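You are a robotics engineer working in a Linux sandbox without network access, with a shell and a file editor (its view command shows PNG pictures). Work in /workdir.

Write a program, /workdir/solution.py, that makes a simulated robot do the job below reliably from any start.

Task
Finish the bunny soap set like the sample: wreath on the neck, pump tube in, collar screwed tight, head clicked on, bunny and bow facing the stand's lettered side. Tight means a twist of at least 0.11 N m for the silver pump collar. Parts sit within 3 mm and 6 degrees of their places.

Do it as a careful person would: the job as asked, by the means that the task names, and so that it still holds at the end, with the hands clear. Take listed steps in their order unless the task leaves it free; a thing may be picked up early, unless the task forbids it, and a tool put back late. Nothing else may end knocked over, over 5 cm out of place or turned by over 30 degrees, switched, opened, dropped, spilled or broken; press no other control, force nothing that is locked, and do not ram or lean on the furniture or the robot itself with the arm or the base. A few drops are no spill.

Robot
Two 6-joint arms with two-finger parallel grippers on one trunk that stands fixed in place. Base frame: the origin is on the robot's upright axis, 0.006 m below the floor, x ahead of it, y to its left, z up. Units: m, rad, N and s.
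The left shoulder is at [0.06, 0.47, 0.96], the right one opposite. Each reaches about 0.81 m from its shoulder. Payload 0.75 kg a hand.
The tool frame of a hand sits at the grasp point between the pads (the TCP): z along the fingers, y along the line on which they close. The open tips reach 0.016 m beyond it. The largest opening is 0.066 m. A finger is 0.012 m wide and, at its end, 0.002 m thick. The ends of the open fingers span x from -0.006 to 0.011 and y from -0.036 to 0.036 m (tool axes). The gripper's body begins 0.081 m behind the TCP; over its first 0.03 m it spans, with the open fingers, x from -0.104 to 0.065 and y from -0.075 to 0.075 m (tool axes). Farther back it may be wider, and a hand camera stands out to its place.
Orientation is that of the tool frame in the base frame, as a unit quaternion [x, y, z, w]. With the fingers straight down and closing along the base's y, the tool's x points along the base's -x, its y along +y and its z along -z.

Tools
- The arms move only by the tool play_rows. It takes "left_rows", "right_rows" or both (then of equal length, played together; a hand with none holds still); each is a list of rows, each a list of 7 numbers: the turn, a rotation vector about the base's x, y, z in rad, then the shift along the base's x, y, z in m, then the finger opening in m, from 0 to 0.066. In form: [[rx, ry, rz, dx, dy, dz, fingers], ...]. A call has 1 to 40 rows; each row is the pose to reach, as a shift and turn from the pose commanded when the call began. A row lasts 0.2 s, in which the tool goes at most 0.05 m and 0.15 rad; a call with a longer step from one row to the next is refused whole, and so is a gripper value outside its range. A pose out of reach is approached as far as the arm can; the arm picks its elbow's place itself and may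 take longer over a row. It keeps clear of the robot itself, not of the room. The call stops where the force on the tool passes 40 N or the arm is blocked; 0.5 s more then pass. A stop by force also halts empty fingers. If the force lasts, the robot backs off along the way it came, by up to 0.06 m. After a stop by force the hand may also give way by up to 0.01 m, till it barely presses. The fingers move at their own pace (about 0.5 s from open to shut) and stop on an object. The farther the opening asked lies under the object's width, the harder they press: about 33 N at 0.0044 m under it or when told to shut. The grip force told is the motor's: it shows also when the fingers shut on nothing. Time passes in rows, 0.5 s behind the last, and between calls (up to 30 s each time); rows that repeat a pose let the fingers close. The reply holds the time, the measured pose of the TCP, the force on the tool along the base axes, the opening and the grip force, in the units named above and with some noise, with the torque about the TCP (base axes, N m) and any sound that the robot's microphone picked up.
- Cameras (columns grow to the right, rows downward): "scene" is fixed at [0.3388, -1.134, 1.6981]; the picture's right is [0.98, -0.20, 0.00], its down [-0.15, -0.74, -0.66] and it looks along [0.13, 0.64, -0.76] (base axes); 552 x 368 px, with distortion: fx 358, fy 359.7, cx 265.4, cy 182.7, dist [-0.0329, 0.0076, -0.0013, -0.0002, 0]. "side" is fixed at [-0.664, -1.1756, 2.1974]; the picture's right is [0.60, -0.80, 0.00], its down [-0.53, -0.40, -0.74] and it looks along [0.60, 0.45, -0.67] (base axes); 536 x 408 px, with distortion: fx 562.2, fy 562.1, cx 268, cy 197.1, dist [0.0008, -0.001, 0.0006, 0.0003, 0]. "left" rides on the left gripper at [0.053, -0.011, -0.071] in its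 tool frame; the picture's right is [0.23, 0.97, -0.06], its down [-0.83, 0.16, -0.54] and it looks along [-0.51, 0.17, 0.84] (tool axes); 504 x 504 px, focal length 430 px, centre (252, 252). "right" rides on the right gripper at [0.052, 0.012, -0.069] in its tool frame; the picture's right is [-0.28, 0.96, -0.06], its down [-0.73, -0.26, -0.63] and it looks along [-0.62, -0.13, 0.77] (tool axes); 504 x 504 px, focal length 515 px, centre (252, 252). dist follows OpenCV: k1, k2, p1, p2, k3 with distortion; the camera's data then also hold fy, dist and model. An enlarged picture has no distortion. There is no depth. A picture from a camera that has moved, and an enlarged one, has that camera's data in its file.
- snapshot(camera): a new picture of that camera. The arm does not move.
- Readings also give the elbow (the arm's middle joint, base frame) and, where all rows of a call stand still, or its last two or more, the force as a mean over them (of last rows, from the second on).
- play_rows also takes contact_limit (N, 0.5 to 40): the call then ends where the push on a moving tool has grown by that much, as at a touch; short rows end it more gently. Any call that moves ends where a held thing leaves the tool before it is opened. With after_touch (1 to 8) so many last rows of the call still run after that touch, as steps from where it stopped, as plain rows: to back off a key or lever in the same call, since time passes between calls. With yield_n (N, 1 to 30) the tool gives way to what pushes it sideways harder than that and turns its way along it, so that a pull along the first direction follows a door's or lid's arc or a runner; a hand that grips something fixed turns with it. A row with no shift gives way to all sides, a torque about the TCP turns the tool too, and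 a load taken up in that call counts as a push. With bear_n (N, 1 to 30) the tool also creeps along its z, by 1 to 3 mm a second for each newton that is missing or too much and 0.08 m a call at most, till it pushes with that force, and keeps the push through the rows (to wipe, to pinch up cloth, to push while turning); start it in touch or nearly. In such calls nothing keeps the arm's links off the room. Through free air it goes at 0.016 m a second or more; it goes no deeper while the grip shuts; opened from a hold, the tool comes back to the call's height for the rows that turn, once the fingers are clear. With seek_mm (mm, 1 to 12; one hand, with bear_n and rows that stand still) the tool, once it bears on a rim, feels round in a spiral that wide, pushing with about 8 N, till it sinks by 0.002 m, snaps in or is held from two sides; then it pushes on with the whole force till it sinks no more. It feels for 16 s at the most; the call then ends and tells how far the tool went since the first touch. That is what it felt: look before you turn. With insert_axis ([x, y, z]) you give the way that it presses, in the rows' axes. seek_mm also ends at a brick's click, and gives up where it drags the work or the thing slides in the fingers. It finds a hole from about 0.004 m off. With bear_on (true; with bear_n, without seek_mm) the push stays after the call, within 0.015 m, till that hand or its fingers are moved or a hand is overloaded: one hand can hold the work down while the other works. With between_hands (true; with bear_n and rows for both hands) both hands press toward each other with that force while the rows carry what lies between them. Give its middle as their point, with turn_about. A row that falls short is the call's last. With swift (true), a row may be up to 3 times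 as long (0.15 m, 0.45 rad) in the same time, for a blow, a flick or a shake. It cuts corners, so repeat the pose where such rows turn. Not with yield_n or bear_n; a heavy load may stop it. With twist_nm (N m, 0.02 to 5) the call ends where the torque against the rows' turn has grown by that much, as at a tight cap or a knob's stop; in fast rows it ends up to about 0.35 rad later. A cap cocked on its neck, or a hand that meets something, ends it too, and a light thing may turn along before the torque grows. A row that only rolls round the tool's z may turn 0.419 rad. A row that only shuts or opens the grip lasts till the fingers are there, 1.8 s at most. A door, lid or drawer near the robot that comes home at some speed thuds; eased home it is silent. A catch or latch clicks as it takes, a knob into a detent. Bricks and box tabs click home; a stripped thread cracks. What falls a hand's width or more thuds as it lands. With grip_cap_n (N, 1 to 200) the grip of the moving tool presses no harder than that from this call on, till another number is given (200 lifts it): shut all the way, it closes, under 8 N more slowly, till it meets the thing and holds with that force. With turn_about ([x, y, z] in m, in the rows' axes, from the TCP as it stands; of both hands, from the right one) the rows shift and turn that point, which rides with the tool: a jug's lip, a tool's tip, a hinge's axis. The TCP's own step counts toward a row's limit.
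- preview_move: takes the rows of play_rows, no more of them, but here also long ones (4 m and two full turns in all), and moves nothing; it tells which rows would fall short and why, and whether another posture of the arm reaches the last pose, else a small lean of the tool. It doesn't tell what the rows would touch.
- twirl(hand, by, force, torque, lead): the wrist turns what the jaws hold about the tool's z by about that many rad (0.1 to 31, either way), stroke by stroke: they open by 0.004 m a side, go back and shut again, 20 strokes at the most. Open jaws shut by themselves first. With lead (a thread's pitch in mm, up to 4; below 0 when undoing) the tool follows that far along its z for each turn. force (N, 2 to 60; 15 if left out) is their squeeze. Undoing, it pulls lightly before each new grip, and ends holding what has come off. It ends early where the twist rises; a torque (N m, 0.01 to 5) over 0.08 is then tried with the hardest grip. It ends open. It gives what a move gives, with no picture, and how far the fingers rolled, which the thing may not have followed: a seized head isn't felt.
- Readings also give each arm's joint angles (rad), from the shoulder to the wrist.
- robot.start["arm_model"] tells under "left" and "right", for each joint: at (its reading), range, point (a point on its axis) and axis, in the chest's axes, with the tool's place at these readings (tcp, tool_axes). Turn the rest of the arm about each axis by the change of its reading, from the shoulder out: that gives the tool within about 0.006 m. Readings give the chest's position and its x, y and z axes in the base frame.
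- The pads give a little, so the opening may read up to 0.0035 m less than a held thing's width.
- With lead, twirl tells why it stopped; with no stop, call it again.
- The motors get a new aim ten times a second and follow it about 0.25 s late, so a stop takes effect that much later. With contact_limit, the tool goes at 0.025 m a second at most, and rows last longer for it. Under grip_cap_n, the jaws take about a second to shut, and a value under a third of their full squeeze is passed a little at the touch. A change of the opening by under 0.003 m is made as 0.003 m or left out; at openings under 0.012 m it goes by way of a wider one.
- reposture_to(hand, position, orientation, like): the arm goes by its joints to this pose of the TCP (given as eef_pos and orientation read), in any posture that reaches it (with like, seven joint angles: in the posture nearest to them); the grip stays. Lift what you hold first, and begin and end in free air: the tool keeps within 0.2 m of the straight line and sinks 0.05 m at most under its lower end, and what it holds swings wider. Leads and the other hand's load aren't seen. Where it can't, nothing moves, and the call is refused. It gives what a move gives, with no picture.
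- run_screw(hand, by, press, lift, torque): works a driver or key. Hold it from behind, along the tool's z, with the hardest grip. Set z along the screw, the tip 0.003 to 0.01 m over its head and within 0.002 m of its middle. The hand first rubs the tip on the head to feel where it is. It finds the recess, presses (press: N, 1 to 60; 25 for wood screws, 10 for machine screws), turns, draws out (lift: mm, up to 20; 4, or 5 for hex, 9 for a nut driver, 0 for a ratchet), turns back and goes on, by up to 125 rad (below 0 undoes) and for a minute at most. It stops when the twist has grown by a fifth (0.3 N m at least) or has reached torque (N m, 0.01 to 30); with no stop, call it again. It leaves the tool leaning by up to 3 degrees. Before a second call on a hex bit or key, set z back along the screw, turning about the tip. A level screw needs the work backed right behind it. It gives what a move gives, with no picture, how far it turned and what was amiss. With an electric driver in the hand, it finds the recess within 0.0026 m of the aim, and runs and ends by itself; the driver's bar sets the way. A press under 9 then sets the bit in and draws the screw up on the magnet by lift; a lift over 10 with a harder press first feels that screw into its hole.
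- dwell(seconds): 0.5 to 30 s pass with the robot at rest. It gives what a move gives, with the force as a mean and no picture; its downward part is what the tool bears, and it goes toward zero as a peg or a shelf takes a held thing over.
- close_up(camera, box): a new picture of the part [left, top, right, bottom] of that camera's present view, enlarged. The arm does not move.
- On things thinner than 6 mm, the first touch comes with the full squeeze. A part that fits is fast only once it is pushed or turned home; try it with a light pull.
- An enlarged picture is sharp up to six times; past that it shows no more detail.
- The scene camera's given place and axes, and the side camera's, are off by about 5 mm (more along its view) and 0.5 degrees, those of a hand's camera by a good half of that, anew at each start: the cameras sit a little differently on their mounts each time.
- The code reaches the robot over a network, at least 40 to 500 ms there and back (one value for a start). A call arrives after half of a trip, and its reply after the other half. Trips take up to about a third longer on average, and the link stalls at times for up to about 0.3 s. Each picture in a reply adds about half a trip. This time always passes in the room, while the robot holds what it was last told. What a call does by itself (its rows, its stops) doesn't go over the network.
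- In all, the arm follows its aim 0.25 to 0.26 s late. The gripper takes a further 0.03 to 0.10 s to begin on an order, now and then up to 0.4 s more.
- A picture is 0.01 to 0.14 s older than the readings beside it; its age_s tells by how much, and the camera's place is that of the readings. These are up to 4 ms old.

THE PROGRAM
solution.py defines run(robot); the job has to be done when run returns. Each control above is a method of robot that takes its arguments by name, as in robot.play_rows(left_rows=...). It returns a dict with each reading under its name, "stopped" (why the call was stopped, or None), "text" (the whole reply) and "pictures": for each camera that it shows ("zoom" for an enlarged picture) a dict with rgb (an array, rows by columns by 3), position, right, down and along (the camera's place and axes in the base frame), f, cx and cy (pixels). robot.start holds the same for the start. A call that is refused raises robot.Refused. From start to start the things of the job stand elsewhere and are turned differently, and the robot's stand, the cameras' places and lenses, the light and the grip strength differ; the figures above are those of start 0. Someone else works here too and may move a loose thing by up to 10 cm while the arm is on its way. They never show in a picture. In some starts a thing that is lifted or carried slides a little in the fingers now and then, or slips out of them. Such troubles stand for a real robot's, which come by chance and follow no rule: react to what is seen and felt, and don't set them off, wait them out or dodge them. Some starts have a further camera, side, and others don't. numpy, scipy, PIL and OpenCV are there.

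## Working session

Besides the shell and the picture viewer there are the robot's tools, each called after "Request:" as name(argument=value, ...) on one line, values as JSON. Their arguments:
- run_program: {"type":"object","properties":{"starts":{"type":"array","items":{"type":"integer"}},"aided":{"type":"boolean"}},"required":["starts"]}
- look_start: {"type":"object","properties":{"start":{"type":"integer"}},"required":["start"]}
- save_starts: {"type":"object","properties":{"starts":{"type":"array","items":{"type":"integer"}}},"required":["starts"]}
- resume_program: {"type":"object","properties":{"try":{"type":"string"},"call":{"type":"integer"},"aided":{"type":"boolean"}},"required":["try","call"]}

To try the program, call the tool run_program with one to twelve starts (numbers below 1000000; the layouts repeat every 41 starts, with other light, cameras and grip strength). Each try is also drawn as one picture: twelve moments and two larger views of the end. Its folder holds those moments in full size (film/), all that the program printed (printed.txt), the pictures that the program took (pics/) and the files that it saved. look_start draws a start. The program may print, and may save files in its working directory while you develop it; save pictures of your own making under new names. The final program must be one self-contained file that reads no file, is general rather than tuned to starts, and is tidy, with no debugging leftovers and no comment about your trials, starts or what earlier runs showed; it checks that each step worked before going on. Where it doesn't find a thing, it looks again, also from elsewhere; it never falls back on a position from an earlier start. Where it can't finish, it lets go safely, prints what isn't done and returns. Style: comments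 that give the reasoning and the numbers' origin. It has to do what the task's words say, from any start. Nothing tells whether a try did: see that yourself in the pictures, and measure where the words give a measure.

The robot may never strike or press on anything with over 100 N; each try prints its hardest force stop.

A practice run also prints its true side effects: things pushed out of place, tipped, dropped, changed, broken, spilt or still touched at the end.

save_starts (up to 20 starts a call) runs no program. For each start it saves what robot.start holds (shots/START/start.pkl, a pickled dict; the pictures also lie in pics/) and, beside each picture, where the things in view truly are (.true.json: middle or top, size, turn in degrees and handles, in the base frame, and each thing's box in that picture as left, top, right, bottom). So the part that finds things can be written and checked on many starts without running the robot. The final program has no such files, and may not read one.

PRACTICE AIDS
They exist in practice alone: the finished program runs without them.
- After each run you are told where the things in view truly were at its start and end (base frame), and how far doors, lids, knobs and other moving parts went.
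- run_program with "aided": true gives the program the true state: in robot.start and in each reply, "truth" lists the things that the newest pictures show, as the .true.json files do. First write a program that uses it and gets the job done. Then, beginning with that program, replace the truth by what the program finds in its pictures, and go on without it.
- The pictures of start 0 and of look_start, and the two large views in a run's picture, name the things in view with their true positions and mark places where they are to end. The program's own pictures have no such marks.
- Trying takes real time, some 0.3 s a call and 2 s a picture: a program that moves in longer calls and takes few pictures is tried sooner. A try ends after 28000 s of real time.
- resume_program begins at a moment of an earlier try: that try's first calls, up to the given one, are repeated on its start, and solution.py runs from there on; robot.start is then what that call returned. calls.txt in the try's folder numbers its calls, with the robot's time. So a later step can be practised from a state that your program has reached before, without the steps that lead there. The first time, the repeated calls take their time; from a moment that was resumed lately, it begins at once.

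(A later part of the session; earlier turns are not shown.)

```bash
cd /workdir && cat src/b_parts.py src/d_belief.py dev.py y3.py y5.py
```

```text
# ----------------------------------------------------------------------------------------------
# The parts of this kind of set. The measures are photogrammetric, in mm at nominal size; one
# common factor, found in the pictures, gives the size of the set at hand.
# ----------------------------------------------------------------------------------------------

BELLY = smooth([(18.2, 18), (23.1, 26), (26.3, 34), (28.8, 42), (29.35, 50), (28.7, 62), (27.4, 75),
                (26.6, 86)])
ROSE = Turned([(1.5, 3.3), (3.6, 4.2), (5, 5.7), (5.5, 7.6), (5, 9.4), (3.6, 10.9), (1.5, 11.8)])
# The bunny's outline on the unrolled belly: mm round from the front, and height.
BUNNY = np.array([(-10.4, 53), (-8.4, 54.4), (-6, 54.8), (-7.6, 59.4), (-8, 64.8), (-11, 66), (-11.6, 68.4),
                  (-10, 73), (-7.4, 76.4), (-7.8, 79.4), (-10.6, 81.2), (-9.8, 83.8), (-5.8, 85.4),
                  (0, 84.6), (2.6, 87.8), (7, 89), (4.6, 85), (10.4, 83.8), (8.6, 82), (1.4, 81.4),
                  (1.8, 75.4), (5.6, 69.4), (8.6, 64.4), (9.2, 58.4), (11.2, 56), (9.4, 52.8), (0.6, 52),
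                  (-10.4, 53)])
BOTTLE_RECESS, SOAP_RECESS = -32.7, 33.3  # along the stand
STAND_TOP, PLINTH, NECK_TOP, HOLDER_TOP = 16., 22., 126., 120.
# As in the sample: what each part sits on, and where on it.
SEATS = {'wreath': ('bottle', (0, 0, 104)), 'tube': ('bottle', (0, 0, NECK_TOP)),
         'collar': ('bottle', (0, 0, 114.9)), 'bow': ('bottle', (0, 0, 130.9)),
         'head': ('bottle', (0, 0, 151.5)), 'soap': ('stand', (SOAP_RECESS, 0, 8.8)),
         'bottle': ('stand', (BOTTLE_RECESS, 0, 9.2))}


def on_belly(around, z):
    r, angle = np.interp(z, BELLY[:, 1], BELLY[:, 0]), around / 29
    return np.stack([r * np.sin(angle), -r * np.cos(angle), z], -1)


def bow_loop(side, inner_z, outer_z):
    t = np.linspace(.15, np.pi - .15, 17)
    out = np.sin(t)
    return np.c_[side * 21.05 * out, -14 - .9 * out + 6.66 * np.cos(t) * out ** .87,
                 inner_z + (outer_z - inner_z) * out]


SHAPES = {
    'bottle': Shape(
        [(Turned(smooth([(19.8, 0), (21.8, 1.5), (22.2, 4), (21.7, 7), (20.7, 10), (18, 16)])), 1),
         (Turned(BELLY), 1),
         (Turned(smooth([(24, 88), (27.1, 91), (28.1, 94), (27.1, 97), (23.2, 100), (15.3, 103)])), 1),
         (Turned([(12.6, 103.7), (12.6, NECK_TOP)], bore=10.4), 1)],
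        [(ring(12.6, NECK_TOP), .5), (ring(10.4, NECK_TOP), 1.5)]),
    'wreath': Shape(
        [(Turned([(26.5, 0), (26.5, 2)], bore=13.65), 0)]
        + [(Placed(ROSE, about_z(k * 40 * DEG) @ pose((23.74, 0, 0))), .5) for k in range(9)],
        [(ring(13.65, 2), 1), (ring(13.65, 0), .3)]),
    'tube': Shape(
        [(Turned([(12.2, 0), (12.2, 2)]), 1), (Turned([(7.4, 2), (7.4, 14.5), (5.85, 16)]), .5),
         (Turned([(3.8, 16), (3.8, 36), (2.75, 37)]), 1), (Turned([(7, -28), (7, 0)]), .3),
         (Turned([(2.5, -114), (2.5, -28)]), 1)],
        [(ring(12.2, 2), .3), (ring(7.4, 14.5), .3), (ring(3.8, 36), .3)]),
    'collar': Shape(
        [(Turned([(16.56, 0), (16.56, 14.8), (15.34, 16)], bore=8), .3)],
        [(ring(8, 16), 1), (ring(15.34, 16), 1), (ring(16.56, 14.8), .3)]),
    'bow': Shape(
        [(Turned([(11.56, 0), (11.56, 9)], bore=8.1), 1)]
        + [(Hull(bow_loop(side, 8.7, 14), bow_loop(side, 4.4, .1)), .7) for side in (-1, 1)],
        [(ring(8.1, 9), 1), (ring(11.56, 9), 1)] + [(bow_loop(side, 8.7, 14), .5) for side in (-1, 1)]),
    'head': Shape(
        [(Turned([(11.1, 0), (11.1, 15.3), (9.5, 17.7)]), .2),
         (Placed(Turned([(2.55, 10), (2.55, 36)]), pose((0, 0, 14.9), (0, 92.4 * DEG, 0))), .6)],
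        [(ring(9.5, 17.7), 1)]),
    'soap': Shape(
        [(Turned(smooth([(20, 0), (23.7, 1.5), (25.1, 4), (25, 10), (25.1, 16), (22.9, 18.5), (22, 20)]),
                 oval=.709), 1)],
        [(ring(22, 20, ry=15.6), .3)]),
    'stand': Shape(
        [(Block(70.15, 38.15, 0, STAND_TOP, 12.4), .5)],
        [(rounded(70.15, 38.15, 12.4, STAND_TOP), 1), (ring(23.3, STAND_TOP, BOTTLE_RECESS), 1),
         (ring(26.5, STAND_TOP, SOAP_RECESS, ry=19.6), 1)]),
    'holder': Shape(
        [(Block(20.1, 20.1, 4, HOLDER_TOP, .3), 1), (Block(34, 34, 0, 3.2, .3), .3)],
        [(rounded(20.1, 20.1, .3, HOLDER_TOP), .5)]),
}
SHAPES['sample'] = Shape.joined(
    (Shape([(Block(75, 42.5, 0, PLINTH), .5)], [(rounded(75, 42.5, 1, PLINTH), .5)]), pose()),
    (SHAPES['stand'], pose((0, 0, PLINTH))), (SHAPES['soap'], pose((SOAP_RECESS, 0, 31))),
    (SHAPES['bottle'], pose((BOTTLE_RECESS, 0, 31.7))),
    *[(SHAPES[name], pose((BOTTLE_RECESS, 0, 31.7)) @ pose(SEATS[name][1]))
      for name in ('wreath', 'collar', 'bow', 'head')])


def drum(r, bottom, top, x=0.):
    return x, 0, r, r, r, bottom, top


# The room that each thing takes, for keeping clear of it. Boxes with rounded corners:
# middle x, y, half length, half width, corner radius, bottom, top.
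BULK = {
    'bottle': [drum(22.2, 0, 26), drum(29.3, 26, 101), drum(12.6, 101, NECK_TOP)],
    'wreath': [drum(29.5, 0, 12)],
    'tube': [drum(12.2, 0, 2), drum(7.4, -30, 16), drum(3.8, -114, 37)],
    'collar': [drum(16.7, 0, 16)],
    'bow': [drum(11.6, 0, 9), (0, -14.5, 21, 4, 4, 0, 14)],
    'head': [drum(11.1, 0, 18), (22, 0, 19, 3, 3, 10, 18)],
    'soap': [(0, 0, 25, 17.7, 17.7, 0, 20)],
    'stand': [(0, 0, 70, 38, 12, 0, STAND_TOP)],
    'holder': [(0, 0, 20, 20, 1, 0, HOLDER_TOP), (0, 0, 34, 34, 1, 0, 4)],
    'sample': [(0, 0, 75, 43, 1, 0, 38), (33, 0, 25, 18, 18, 0, 51), drum(30, 0, 177, -33),
               (-18, 0, 27, 12, 12, 0, 201)],
}

TIPS = np.array([3.6, 0, 16]) * MM  # midway between the fingers' ends, in the tool's axes


def finger(side, opening, z, extra=0.):
    """A finger's cross-section at the tool's z (mm): a wedge, 10 by 1.5 mm at its tip."""
    back = (16 - z) / 30
    return [(x, side * (opening / MM / 2 + y), z)
            for x in (-1.4 - 10.5 * back - extra, 8.6 + 5.7 * back + extra)
            for y in (2.9 * back - extra, 1.5 + min(13.8 * back, 22) + extra)]


def finger_shape(opening):
    """The outer 30 mm of both fingers. Their roots only serve to hide the cut."""
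    return Shape([(Hull(finger(side, opening, a, extra), finger(side, opening, b, extra)), weight)
                  for side in (-1, 1) for a, b, extra, weight in [(16, -14, 0, 1), (-13, -40, 1, 0)]])


# ----------------------------------------------------------------------------------------------
# Where everything is: one Kalman filter for the things, the table and the arms' own errors
# ----------------------------------------------------------------------------------------------

def spread(tilt=0., turn=0., across=0., along=0.):
    """Standard deviations of a pose: degrees about x and y, about z; mm along x and y, along z."""
    return np.array([tilt * DEG, tilt * DEG, turn * DEG, across * MM, across * MM, along * MM])


def small(step):
    return pose(step[3:], step[:3])


class Belief:
    """The fits have about 1 mm of play, while the hands lie millimetres and degrees from their
    readings. So each arm gets a shifted base, joint offsets, a shifted camera and a `flex` that
    fades as it moves on; every picture of a known part corrects these along with the part."""

    FLEX = spread(.07, .07, .25, .3)
    WORK = pose((.3, 0, .9))  # the base's error is counted about the middle of the work

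    def __init__(self, start):
        self.x, self.P = np.zeros(0), np.zeros((0, 0))
        self.slots, self.parent, self.origin = {}, {}, {}
        self.ground = np.zeros((0, 2))  # outlines where parts have stood: between them is free table
        self.postures = {side: Posture(start, side) for side in SIGN}
        self.mounts = {side: inv(self.postures[side].read) @ camera_pose(start['pictures'][side])
                       for side in SIGN}
        self.add('size', [.05], 1.)
        self.add('table', [.008], .76)
        for side in SIGN:
            self.add(side + ' base', spread(.6, .5, 5, 5))
            self.add(side + ' joints', [.015, .015, .02, .045, .045, .045])
            self.add(side + ' mount', spread(.2, .2, 3, 6))
            self.add(side + ' flex', self.FLEX)
        for name in SHAPES:
            self.add(name, spread())
            self.forget(name)

    def __getitem__(self, name):
        return self.x[self.slots[name]]

    def add(self, name, sigma, value=0.):
        self.slots[name] = slice(len(self.x), len(self.x) + len(sigma))
        self.x = np.r_[self.x, np.full(len(sigma), value)]
        self.P = block_diag(self.P, np.diag(np.square(sigma)))

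    @property
    def mm(self):
        """Metres per nominal millimetre of the parts."""
        return self['size'][0] * MM

    @property
    def table(self):
        return self['table'][0]

    def up(self, height):
        return pose(UP * height * self.mm)

    def base(self, side):
        return self.WORK @ small(self[side + ' base']) @ pose(-self.WORK[:3, 3])

    def tool(self, posture):
        side = posture.side
        return (self.base(side) @ forward(side, posture.q + self[side + ' joints']) @ posture.finer
                @ small(self[side + ' flex']))

    def mount(self, side):
        return self.mounts[side] @ small(self[side + ' mount'])

    def camera(self, posture):
        return self.tool(posture) @ self.mount(posture.side)

    def where(self, name):
        """The true pose of a thing, of a hand ('left', 'right') or of the room (None)."""
        if name is None:
            return np.eye(4)
        if name in SIGN:
            return self.tool(self.postures[name])
        return self.where(self.parent[name]) @ self.origin[name] @ small(self[name])

    def between(self, frame, name):
        return inv(self.where(frame)) @ self.where(name)

    def riders(self, name):
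        """All that rides on a thing or in a hand."""
        direct = [other for other, parent in self.parent.items() if parent == name]
        return direct + [rider for other in direct for rider in self.riders(other)]

    def family(self, name):
        return [name] + self.riders(name)

    def read(self, reply):
        for side in SIGN:
            before, self.postures[side] = self.postures[side], Posture(reply, side)
            keep = np.exp(-norm((self.postures[side].q - before.q) * [1, 1, 1, 1, 1, .4]))
            slot = self.slots[side + ' flex']
            self.x[slot] *= keep
            self.P[slot] *= keep
            self.P[:, slot] *= keep
            self.P[slot, slot] += np.diag(self.FLEX ** 2) * (1 - keep ** 2)

    def save(self):
        return self.x.copy(), self.P.copy(), dict(self.parent), dict(self.origin)

    def restore(self, state):
        self.x, self.P, self.parent, self.origin = (entry.copy() for entry in state)

    def slope(self, function):
        """How function() changes with the state."""
        value, x, columns = function(), self.x, []
        for step in np.eye(len(x)) * 1e-6:
            self.x = x + step
            columns.append((function() - value) / 1e-6)
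        self.x = x
        return np.transpose(columns)

    def put(self, name, parent, function, sigma=spread()):
        """From now on `name` rides on `parent`, at the pose function(), give or take sigma."""
        T, slot = function(), self.slots[name]
        F = np.eye(len(self.x))
        F[slot] = self.slope(lambda: apart(np.eye(4), inv(T) @ function()))
        self.P = F @ self.P @ F.T
        self.x[slot], self.parent[name], self.origin[name] = 0, parent, T
        self.loosen(name, sigma)

    def hand_over(self, name, parent, sigma=spread()):
        self.put(name, parent, lambda: self.between(parent, name), sigma)

    def stand_on_table(self, name):
        self.put(name, None, lambda: pose((*self.where(name)[:2, 3], self.table), UP * yaw_of(self.where(name))),
                 spread(0, 3, 2, 0))

    def turn_axes(self, name, angle, staying):
        """A round thing's front turns out to lie elsewhere. Some riders stay as they were seen."""
        for rider in staying:
            self.put(rider, name, lambda: about_z(-angle) @ self.between(name, rider))
        self.loosen(name, spread(), angle)

    def loosen(self, name, sigma, turn=0.):
        """The thing may have moved by sigma, after a turn. In a hand, it pivots at the fingers' ends."""
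        parent, slot, G = self.parent.get(name), self.slots[name], np.eye(6)
        if turn:
            self.put(name, parent, lambda: self.between(parent, name) @ about_z(turn))
        if parent in SIGN:
            G[3:, :3] = np.cross(np.eye(3), moved(self.between(name, parent), TIPS))
        self.P[slot, slot] += G * np.square(sigma) @ G.T

    def forget(self, name):
        """What has not been found is kept behind the robot, where it is in nobody's way or view."""
        self.put(name, None, lambda: pose((-2, 0, 2)))

    def correct(self, slope, before, change, after):
        """Something with this slope and the covariance `before` was found off by `change`, and is
        now known with the covariance `after`."""
        gain = np.linalg.solve(before, slope @ self.P).T
        self.x = self.x + gain @ change
        self.P = self.P - gain @ (before - after) @ gain.T
        self.P = (self.P + self.P.T) / 2


# ---- development harness ----
import pickle, time, traceback, os
np.set_printoptions(precision=1, suppress=True, linewidth=200)
DEV = dict(n=0, log=[], fits=[], f=None)
def say(*a):
    if DEV['f'] is None: DEV['f'] = open('dev.txt', 'w')
    print(DEV['n'], *a, file=DEV['f'], flush=True)
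class Spy:
    def __init__(s, r): s.r = r; s.start = r.start; s.Refused = r.Refused
    def __getattr__(s, name):
        def f(**k):
            r = getattr(s.r, name)(**k); DEV['n'] += 1
            DEV['log'].append((name, k, {a: b for a, b in r.items() if a != 'pictures' or DEV['n'] < 45}))
            if 'truth' in r and r['truth']: DEV['truth'] = r['truth']
            if 'left_eef_pos' in r:
                h = DEV['h'] = k.get('hand') or ('left' if 'left_rows' in k else 'right' if 'right_rows' in k else DEV.get('h', 'left'))
                extra = {a: b for a, b in r.items() if not a.startswith(('left_', 'right_', 'chest')) and 'allow a turn' not in a and not a.startswith(('stopped in', 'head pan')) and a not in ('text', 'pictures', 'time', 'truth') and b is not None}
                say('!' if extra or name != 'play_rows' else '.', h[0], np.array(r[h + '_eef_pos']) * 1e3, 'F', *np.round(r[h + '_contact_force']).astype(int), 'T', r[h + '_wrist_torque'][2], 'o', round(r[h + '_opening'] * 1e3, 1), round(r[h + '_gripper_force']), {a: b for a, b in k.items() if 'rows' not in a} or '', extra or '')
            return r
        return f
_match = Sighting.match
def _m(s, p, C):
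    r = _match(s, p, C); name = next((n for n in SHAPES if SHAPES[n] is s.shape), 'other')
    if not DEV.get('quiet'):
        if r: say('fit', name, f'{r[0]:.2f} chi {r[1] @ inv(C) @ r[1]:.0f} {norm(r[1][:3]) / DEG:.1f}d {norm(r[1][3:6]) * 1e3:.1f}mm')
        o = s.outline(200, r[1]) if r else s.outline(200)
        if not hasattr(p, 'jpg'): p.jpg = cv2.imencode('.jpg', np.uint8(np.clip(p.rgb[:, :, ::-1], 0, 255)), [1, 80])[1]
        DEV['fits'].append((DEV['n'], name, r and r[0], p.jpg, s.project(p, o)[0], s.project(p, o, r[1])[0] if r else None))
    return r
Sighting.match = _m
def true_poses(truth, B):
    O = {}
    for t in truth:
        nm = {'set': 'sample'}.get(t['name'].split()[-1], t['name'].split()[-1])
        if nm in BULK and t['name'] not in ('soap dispenser bottle', 'paint bottle'):
            O[nm] = pose(np.r_[t['centre'][:2], B.table], [0, 0, t['yaw'] * DEG]) @ pose(np.array({'head': [-14.75, 0, 0], 'bow': [0, 3.4, 0], 'tube': [0, 0, 120]}.get(nm, [0, 0, 0])) * B.mm)
    return O
def tell(*names):
    for t in DEV.get('truth', []):
        if t['name'].split()[-1] in names and t['name'] not in ('soap dispenser bottle', 'paint bottle'): say('   TRUE', *[v for k, v in t.items() if k != 'size'])
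def checkpoint(job, tag):
    say('CHECKPOINT', tag)
    plain = lambda o: {k: v for k, v in vars(o).items() if k not in ('robot', 'belief', 'postures', 'eyes', 'arms', 'scout', 'planner', 'held', 'failed')}
    pickle.dump(dict(n=DEV['n'], B=plain(job.belief), arms={s: plain(a) for s, a in job.arms.items()}, start=job.robot.start, job=plain(job), planner=plain(job.planner), scout=plain(job.scout)), open(f'cp_{tag}.pkl', 'wb'))
def restore(robot, path, cls):
    d = pickle.load(open(path, 'rb')); now = robot.start; robot.start = d['start']; job = cls(robot); DEV['n'] = d['n']
    vars(job.belief).update(d['B']); vars(job).update(d['job']); vars(job.planner).update(d['planner']); vars(job.scout).update(d['scout'])
    if 'left_eef_pos' not in now: now = robot.dwell(seconds=.5)
    job.belief.postures = {s: Posture(now, s) for s in SIGN}
    for s, a in job.arms.items(): vars(a).update(d['arms'][s])
    return job
def brief(a):
    if isinstance(a, Arm): return a.side
    if isinstance(a, Move): return f'{a.side}/h{a.heading * 15}/p{PITCHES[a.pitch] / DEG:.0f}/t{a.turn * 15}/c{a.cost:.1f}'
    if isinstance(a, Target): return a.onto or str(a.at()[:2, 3] * 1e3)
    if isinstance(a, (float, np.floating)): return f'{a:.4g}'
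    if isinstance(a, (tuple, list)): return '(' + ' '.join(map(brief, a)) + ')'
    if isinstance(a, np.ndarray): return str((a[:3, 3] if a.ndim == 2 else a) * 1e3)
    return '' if callable(a) else str(a)
def trace(cls, *names, before=True):
    for n in names:
        def w(s, *a, _f=getattr(cls, n), _n=n, **k):
            if before: say('>', _n, brief(a))
            r = _f(s, *a, **k)
            if not before: say('<', _n, brief(a), '=', brief(r))
            return r
        setattr(cls, n, w)
trace(Job, 'grasp', 'inspect', 'place', 'release', 'hold_bottle', 'stroke', 'recover'); trace(Job, 'error', before=False); trace(Planner, 'choose', 'bench', before=False)
trace(Arm, 'sink', before=False)
_trim, _glide, _sink = Arm.trim, Arm.glide, Arm.sink
def lat(s, goal): return norm(apart(s.pose @ pose(DEV['pt']), goal @ pose(DEV['pt']))[3:5]) * 1e3
def _t(s, goal, point=TIPS, *a):
    DEV['pt'] = point; n = DEV['n']; e = lat(s, goal); r = _trim(s, goal, point, *a); say(f'trim {e:.1f} {DEV["n"] - n} {lat(s, goal):.1f} q3 {s.q[2]:.2f}'); return r
def _g(s, goal, *a, **k):
    r = _glide(s, goal, *a, **k)
    if k.get('step') == .003: say(f'step {lat(s, goal):.1f} {(s.pose[2, 3] - goal[2, 3]) * 1e3:.1f}')
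    return r
Arm.trim, Arm.glide = _t, _g
_seek = Scout.seek
def _s(s, name, *a):
    DEV['quiet'] = True; r = _seek(s, name, *a); DEV['quiet'] = False; say('seek', name, r, brief(s.belief.where(name)), round(yaw_of(s.belief.where(name)) / DEG)); return r
Scout.seek = _s
trace(Eyes, 'bunny', before=False); trace(Scout, 'view', before=False)
def short(t):
    nm = {'set': 'sample'}.get(t['name'].split()[-1], t['name'].split()[-1])
    return nm if nm in BULK and t['name'] not in ('soap dispenser bottle', 'paint bottle') else None
_attempt = Job.attempt
def _a(s, title, step):
    checkpoint(s, title.replace(' ', '_').replace("'", '')[:14]); r = _attempt(s, title, step)
    say('DONE' if r else 'FAILED', title, *[(short(t), *t['centre'][:2], t['foot_top_z'][0], t['yaw'], t['tilt']) for t in DEV.get('truth', []) if short(t) and (short(t) in title or short(t) == 'bottle')])
    return r
Job.attempt = _a
def _pot(self, name, T, sigma):
    height = (T[2, 3] - self.table) / self.mm
    self.put(name, None, lambda: pose((*T[:2, 3], self.table + height * self.mm), T[:3, :3]), sigma)
Belief.put_on_table = _pot
def aided_survey(job):
    job.scout.seen = {s: {'stand', 'fingers'} for s in SIGN}
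    job.scout.missing = set()
    B = job.belief
    for n, T in true_poses(job.robot.start['truth'], B).items():
        B.put_on_table(n, T, spread(2 * (n == 'tube'), 2, 1, 2 * (n == 'tube'))); B.ground = np.vstack([B.ground, moved(T, bulk_points(n) * B.mm)[:, :2]])
    for h in ('right', 'left'):
        arm = job.arms[h]; P = np.array([.4, -SIGN[h] * .1, .78]); job.arms[OTHER[h]].park()
        for dy, pitch in ((0, -.1), (-.7 * SIGN[h], .05)):
            eye = B.mount(h)[:3, 3]; arm.travel(pose(P) @ leaning(arm.heading(P) + dy, pitch) @ pose(-eye - unit(TIPS - eye) * .38)); p = job.eyes.take(h); job.eyes.measure_fingers(p)
            for n in SHAPES: job.eyes.measure(p, n)
            for n in ('stand', 'bottle', 'tube'): job.eyes.look(h, n)
def harness(main):
    def run(robot):
        t = time.time(); c = time.process_time()
        try: main(Spy(robot))
        except BaseException: say(traceback.format_exc()); print(traceback.format_exc()[-900:])
        pickle.dump(dict(start=robot.start, log=DEV['log']), open('log.pkl', 'wb')); pickle.dump(DEV['fits'], open('fits.pkl', 'wb'))
        say('wall', time.time() - t, 'cpu', time.process_time() - c, 'MB', __import__('resource').getrusage(0).ru_maxrss // 1024)
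    return run
@harness
def run(robot):
    job = Job(robot); job.run()
    if robot.start.get('truth'):
        robot.snapshot(camera='scene')
        try: job.eyes.take(job.scout.view(job.belief.where('bottle')[:3, 3] + UP * .09, list(SEARCH), 50 * DEG, distance=.25))
        except Trouble: pass
        tell(*SEATS, 'stand')
_seat = Job.seat
def seat(s, name):
    t = _seat(s, name)
    return t._replace(at=lambda: t.at() @ about_z(7 * DEG)) if name in ('bow', 'head') else t
Job.seat = seat
@harness
def run(robot):
    job = Job(robot); job.run()
    if robot.start.get('truth'):
        robot.snapshot(camera='scene')
        try: job.eyes.take(job.scout.view(job.belief.where('bottle')[:3, 3] + UP * .09, list(SEARCH), 50 * DEG, distance=.25))
        except Trouble: pass
        tell(*SEATS, 'stand')
```

```bash
cd /workdir && cat src/f_motion.py
```

```text
# ----------------------------------------------------------------------------------------------
# Moving the arms
# ----------------------------------------------------------------------------------------------

WIDEST = .066
DOWN = pose(turn=np.diag([-1., 1., -1.]))  # fingers down, the camera on the -x side


class Trouble(Exception):
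    """A step did not work out; it may be tried again."""


class NoWay(Trouble):
    """The arms can't do that as things stand; nothing has moved."""


class Lost(Trouble):
    """A thing is not where it was."""

    def __init__(self, name):
        super().__init__(f'the {name} is not to be seen where it should be')
        self.name = name


def lattice(*spans, pitch=14):
    """Points on the surface of a box, from three (low, high) spans in mm."""
    grids = [np.linspace(a, b, int(abs(b - a) / pitch) + 2) for a, b in spans]
    return [p for p in itertools.product(*grids) if any(v in span for v, span in zip(p, spans))]


# Rail, motor and wrist, the bracket on one side and the camera on the other, in the tool's axes.
HAND_BODY = MM * np.vstack([lattice((-20, 32), (-75, 75), (-108, -81), pitch=18),
                            lattice((-30, 30), (-30, 30), (-230, -108), pitch=31),
                            lattice((-110, -35), (-24, 24), (-140, -96), pitch=26),
                            lattice((42, 67), (-24, 24), (-92, -64), pitch=17)])


def hand_points(opening):
    fingers = [finger(side, opening, z) for side in (-1, 1) for z in (16, 10, 3, -5, -14, -25, -36)]
    roots = [lattice((-23, 35), (side * (opening / MM / 2 + 6), side * (opening / MM / 2 + 24)), (-97, -46),
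                     pitch=20) for side in (-1, 1)]
    return np.vstack([np.vstack(fingers + roots) * MM, HAND_BODY])


def bulk_points(name):
    return np.vstack([rounded(half_x, half_y, r, z)[:-1:3] + (x, y, 0)
                      for x, y, half_x, half_y, r, bottom, top in BULK[name]
                      for z in np.linspace(bottom, top, int((top - bottom) / 20) + 2)])


def outside(hull, points):
    """How far points lie outside a convex outline on the table."""
    return (points[:, :2] @ hull.equations[:, :2].T + hull.equations[:, 2]).max(1)


class Obstacles:
    """All that one arm has to keep clear of, as it stands now; `alone` if the other will make way."""

    def __init__(self, belief, side, ignore=(), alone=False):
        self.side, self.mm, self.table = side, belief.mm, belief.table
        skipped = {*ignore, *belief.riders(side)}
        boxes = [(inv(belief.where(name)), box) for name in belief.parent if name not in skipped
                 for box in BULK[name]]
        boxes.append((np.eye(4), np.array([0, 0, .18, .6, .01, 0, .84]) / self.mm))  # the robot's platform
        self.back, self.boxes = (np.array(column, float) for column in zip(*boxes))
        self.known = ConvexHull(np.vstack([belief.ground, [(0, -.6), (0, .6), (.18, -.5), (.18, .5)]]))
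        other = belief.postures[OTHER[side]]
        self.other = KDTree([SHOULDER[other.side]] if alone else np.vstack(
            [moved(belief.tool(other), hand_points(other.opening)), self.forearm(other.side, other.q)]))

    @staticmethod
    def forearm(side, q):
        elbow, wrist, _ = links(side, q)
        across = unit(np.cross(wrist - elbow, UP))
        return np.vstack([np.linspace(elbow, wrist, 10) + .04 * out for out in (-UP, across, -across)])

    def distances(self, points):
        """From each box to each point."""
        local = (points @ self.back[:, :3, :3].transpose(0, 2, 1) + self.back[:, None, :3, 3]) / self.mm
        x, y, half_x, half_y, r, bottom, top = self.boxes.T[..., None]
        out = np.hypot(np.maximum(abs(local[..., 0] - x) - half_x + r, 0),
                       np.maximum(abs(local[..., 1] - y) - half_y + r, 0)) - r
        over = np.maximum(bottom - local[..., 2], local[..., 2] - top)
        gaps = np.hypot(np.maximum(out, 0), np.maximum(over, 0)) + np.minimum(np.maximum(out, over), 0)
        return gaps * self.mm

    def gaps(self, T, q, points):
        """From the hand's points (tool axes) and the forearm to all that is near. The table only
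        counts for the hand's body, since the fingers work right on it."""
        points = np.vstack([moved(T, points), self.forearm(self.side, q)])
        to_arm = self.other.query(points, distance_upper_bound=.1)[0].min() - .025  # the robot's own margin
        to_table = moved(T, HAND_BODY)[:, 2].min() - self.table
        # Craft supplies stand round the parts. They count as a bank that rises at 45 degrees to
        # 0.14 m; as it is only a guess, a hand may dip into it if there is no other way.
        bank = np.minimum(outside(self.known, points) - .012, .14)
        to_bank = np.min(points[:, 2] - self.table - bank, where=bank > 0, initial=1)
        return np.r_[self.distances(points).min(1), to_arm, to_table, max(to_bank, to_bank / 6) + .006]


def line(A, B, axis=UP, laps=0, step=.012, turn=.1):
    """Poses from A (left out) to B. The tool's `axis` swings the short way while the tool twists
    round it, the short way or with a lap more or less."""
    a, b = A[:3, :3] @ axis, B[:3, :3] @ axis
    twist = rotvec((swing(a, b) @ A[:3, :3]).T @ B[:3, :3]) @ axis + 2 * np.pi * laps
    swung, shift = rotvec(swing(a, b)), B[:3, 3] - A[:3, 3]
    count = int(max(norm(shift) / step, np.hypot(twist, norm(swung)) / turn)) + 1
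    return [pose(A[:3, 3] + shift * t, rot(swung * t) @ A[:3, :3] @ rot(axis * twist * t))
            for t in np.arange(1, count + 1) / count]


class Arm:
    """Takes true poses, and makes up for what the soft joints fall short by."""

    # Friction lets a joint stand still while its command turns round and crosses twice this
    # angle. These are the low ends of the range, so that making up for it doesn't overshoot.
    PLAY = np.array([.3, 10, 6, 2.5, 2.5, 1.5]) * 1e-3
    STIFFNESS = np.array([130, 200, 180, 35, 55, 7.])  # N m/rad, from force readings against lead
    # Joint angles in the free air before the chest, with the wrist bent down and bent up.
    FLIP = {1: np.array([1.2, -.1, 1.9, 0, 1.3, 0]), -1: np.array([1.2, 0, 2.1, 0, -.6, 0])}

    def __init__(self, robot, belief, side):
        self.robot, self.belief, self.side = robot, belief, side
        self.opening = WIDEST
        self.aim = self.q  # what the joints are told
        self.way = np.zeros(6)  # where in its play each joint is, -1 to 1

    @property
    def posture(self):
        return self.belief.postures[self.side]

    @property
    def pose(self):
        return self.belief.where(self.side)

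    @property
    def bent(self):
        return 1 if self.posture.q[4] >= 0 else -1

    @property
    def q(self):
        q = inverse(self.side, self.posture.read, self.bent)
        return self.posture.q if q is None else q

    @property
    def bias(self):
        """How far the joints' commands lead them, apart from the play."""
        return self.aim - self.q - self.PLAY * self.way

    @property
    def load(self):
        return next(iter(self.belief.riders(self.side)), None)

    def solve(self, T, bent=None):
        """The joint readings at which the tool truly has the pose T; None if it is too far."""
        belief, side = self.belief, self.side
        q = inverse(side, inv(belief.base(side)) @ T @ small(-belief[side + ' flex']), bent or self.bent)
        return None if q is None else q - belief[side + ' joints']

    def reaches(self, T, slack=0., bent=None):
        """Like solve, within the joints' ranges. The elbow stays out of the unseen room beside."""
        q = self.solve(T, bent)
        if q is None:
            return None
        angles = q * [1, 1, 1, 1, np.sign(q[4]), 1]
        if (angles < LOWEST - slack).any() or (angles > HIGHEST + slack * np.array([1, .2, 1, 1, .3, .6])).any():
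            return None
        return q if UPPER_ARM * np.sin(q[1] + CRANK) * np.sin(q[0]) > -.025 - .1 * slack else None

    def call(self, control, **arguments):
        reply = getattr(self.robot, control)(**arguments)
        self.belief.read(reply)
        return reply

    def send(self, targets, bias=None, **options):
        """Plays joint targets, a row each. A given bias replaces the present one, which is how a
        push is taken back."""
        bias, previous, poses = self.bias if bias is None else bias, self.q, [forward(self.side, self.aim)]
        for q in targets:
            self.way, previous = np.clip(self.way + (q - previous) / .0025, -1, 1), q
            self.aim = q + bias + self.PLAY * self.way
            poses += line(poses[-1], forward(self.side, self.aim), step=.045, turn=.145)
        for k in range(0, len(poses) - 1, 40):
            rows = [[*apart(poses[k], T).round(6).tolist(), float(self.opening)] for T in poses[k + 1:k + 41]]
            reply = self.call('play_rows', **{self.side + '_rows': rows}, **options)
            miss = apart(self.posture.read, poses[k + len(rows)])
            fell_short = 'out of reach' in reply['text'] and (norm(miss[:3]) > .08 or norm(miss[3:]) > .02)
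            if reply['stopped'] or fell_short:
                self.aim, self.way = self.q, np.zeros(6)  # the command is now the reading
                if 'torque grew' in str(reply['stopped']):
                    break
                raise Trouble(reply['stopped'] or f'the {self.side} arm fell short')
        return reply

    def fingers(self, opening, **options):
        self.opening = float(np.clip(opening, 0, WIDEST))
        return self.send([self.q] * 3, **options)

    def glide(self, goal, step=.008, **options):
        """Straight to a pose near by."""
        targets = [self.solve(T) for T in line(self.pose, goal, step=step)]
        if any(q is None for q in targets):
            raise NoWay(f'out of the {self.side} arm\'s reach')
        return self.send(targets, **options)

    def trim(self, goal, point=TIPS, within=.5 * MM, tries=6):
        """Brings a point of the tool over its place, using the waist and the wrist alone: the
        shoulder and the elbow carry the arm and stick too much for steps under a millimetre."""
        for _ in range(tries):
            q, at = self.q, pose(point)
            error = apart(self.pose @ at, goal @ at)
            if norm(error[3:5]) < within and abs(error[2]) < .02:
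                return True
            J = arm_jacobian(self.side, q)
            J[3:] += np.cross(J[:3].T, self.pose[:3, :3] @ point).T
            J[:, 1:3] = 0
            weights = 1 / np.array([.015, .015, .01, .2 * MM, .2 * MM, 2 * MM])
            self.send([q + .7 * np.linalg.lstsq(J * weights[:, None], error * weights, rcond=None)[0]])
        return False

    def sink(self, goal):
        """Straight down to a pose, or until something bears the hand with 5 N more than the joints'
        friction does. Returns the height that is left."""
        free, friction = self.bias, np.clip(self.posture.force[2], 2, 5)
        for _ in range(12):
            left, push = self.pose[2, 3] - goal[2, 3], self.posture.force[2] - friction
            if left < .7 * MM or push > 5:
                break
            self.glide(raised(goal, max(left - 7 * MM, 0)), step=.003)
        if push > 3:
            self.send([self.q], free)
        return left

    def press(self, newtons, over=None):
        """Pushes down harder by that much, without the soft wrist bending away; and, if it has
        crept aside, most of the way back over the given pose."""
        q = self.q
        if over is not None:
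            q = q + .7 * (self.solve(raised(over, self.pose[2, 3] - over[2, 3])) - self.solve(self.pose))
        return self.send([q] * 2, self.bias - newtons * arm_jacobian(self.side, self.q)[5] / self.STIFFNESS)

    def roll(self, angle, step=.14, lead=0., **options):
        """Turns about the tool's own axis, sinking by `lead` for each full turn."""
        sinking = (self.solve(raised(self.pose, -lead)) - self.solve(self.pose)) / (2 * np.pi)
        change = (sinking + SIGN[self.side] * np.eye(6)[5]) * angle
        return self.send(np.linspace(self.q, self.q + change, int(abs(angle) / step) + 2)[1:], **options)

    def points(self):
        """The hand and its load, in the tool's axes."""
        belief = self.belief
        return np.vstack([hand_points(self.posture.opening)] + [
            moved(belief.between(self.side, name), bulk_points(name) * belief.mm)
            for name in belief.riders(self.side)])

    def routes(self, goal, axis):
        """Ways to a goal as lists of legs: up, across and down; and round by the shoulder, where
        the arm is too short to rise, or to take a leaning hand round its load."""
        start = self.pose
        inward = unit((2 * SHOULDER[self.side] - start[:3, 3] - goal[:3, 3]) * [1, 1, 0])
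        bends = np.array([(0, 0, 0), (-.07, 0, 0), (.07, 0, 0)] + [inward * .1, inward * .2] * bool(self.load))

        def over(T, height):
            T = raised(T, max(height - T[2, 3], 0))
            outward = unit((T[:3, 3] - SHOULDER[self.side]) * [1, 1, 0])
            shifted = (pose(outward * d) @ T for d in (0, -.015, -.03, -.05, -.08, .03, .06))
            return next((S for S in shifted if self.reaches(S, .06) is not None), T)

        low, high = sorted([start[2, 3], goal[2, 3]])
        for height in [low, high] + [h for h in np.arange(high + .02, self.belief.table + .4, .025)]:
            A, B = over(start, height), over(goal, height)
            for laps in (0, -1, 1):
                across = line(A, B, axis, laps)
                bows = np.sin(np.linspace(0, np.pi, len(across) + 1)[1:])
                for bend in bends:
                    yield [line(start, A), [pose(bend * k) @ T for k, T in zip(bows, across)], line(B, goal)]

    def plan(self, goal):
        """The best route, as legs of (joint angles, gap); short, but shy of things and the table."""
        obstacles, points = Obstacles(self.belief, self.side), self.points()

        def gap(T, q):
            return min(*obstacles.gaps(T, q, points), moved(T, points)[:, 2].min() - obstacles.table)

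        if self.reaches(goal, .12) is None or gap(goal, self.solve(goal)) < MM:
            raise NoWay(f'the {self.side} arm can\'t get there')
        least = min(4 * MM, gap(self.pose, self.q) - MM, gap(goal, self.solve(goal)) - MM)

        def rated(route, limit):
            legs, cost, before = [], 0, self.q
            for poses in route:
                legs.append([])
                for T in poses:
                    q = self.reaches(T, .15)
                    if q is None or abs(q - before).max() > .6 or cost > limit:
                        return np.inf, None
                    legs[-1].append((q, gap(T, q)))
                    if legs[-1][-1][1] < least:
                        return np.inf, None
                    cost, before = cost + 1 + 150 * np.exp(-max(legs[-1][-1][1], 0) / (4.5 * MM)), q
            return cost, legs

        best = np.inf, None
        upright = [self.belief.between(self.side, self.load)[:3, 2]] if self.load else []
        for axis in upright + [UP]:
            for route in self.routes(goal, axis):
                if sum(map(len, route)) < best[0]:
                    best = min(best, rated(route, best[0]), key=lambda option: option[0])
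            if best[1]:
                return best[1]
        raise NoWay(f'no free way for the {self.side} arm')

    def travel(self, goal):
        """Each leg is a call of its own, so that no corner is cut; fast only where there is room."""
        for leg in self.plan(goal):
            if abs(leg[-1][0] - self.q).max() < .004:
                continue
            targets = [self.q]
            for (q, gap), (following, _) in zip(leg, leg[1:]):
                step = apart(forward(self.side, targets[-1]), forward(self.side, following))
                if norm(step[3:]) > min(gap, .037) or norm(step[:3]) > .13:
                    targets.append(q)
            self.send(targets[1:] + [leg[-1][0]] * 2)

    def bend_wrist(self, bent):
        """A level hand at table height needs the wrist bent up (-1); all else has it bent down."""
        if self.bent != bent:
            self.travel(forward(self.side, self.FLIP[self.bent]))
            T = forward(self.side, self.FLIP[bent])
            self.call('reposture_to', hand=self.side, position=T[:3, 3].tolist(),
                      orientation=Rotation.from_matrix(T[:3, :3]).as_quat().tolist(),
                      like=np.insert(self.FLIP[bent], 2, 0).tolist())
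            self.aim, self.way = self.FLIP[bent], np.zeros(6)

    def heading(self, place):
        return np.arctan2(*(place - SHOULDER[self.side])[1::-1])

    def park(self):
        """Out of the other arm's way, with a load upright if that can be."""
        place = np.array([.33, -SIGN[self.side] * .36, self.belief.table + (.38 if self.load else .29)])
        self.bend_wrist(1)
        if norm(self.pose[:3, 3] - place) > .04:
            turns = sorted(np.arange(-3, 3.1, .5), key=abs) if self.load else []
            upright = (pose(place, rot(UP * turn) @ self.pose[:3, :3]) for turn in turns)
            self.travel(next((T for T in upright if self.reaches(T) is not None),
                             pose(place) @ about_z(self.heading(place)) @ DOWN))
```

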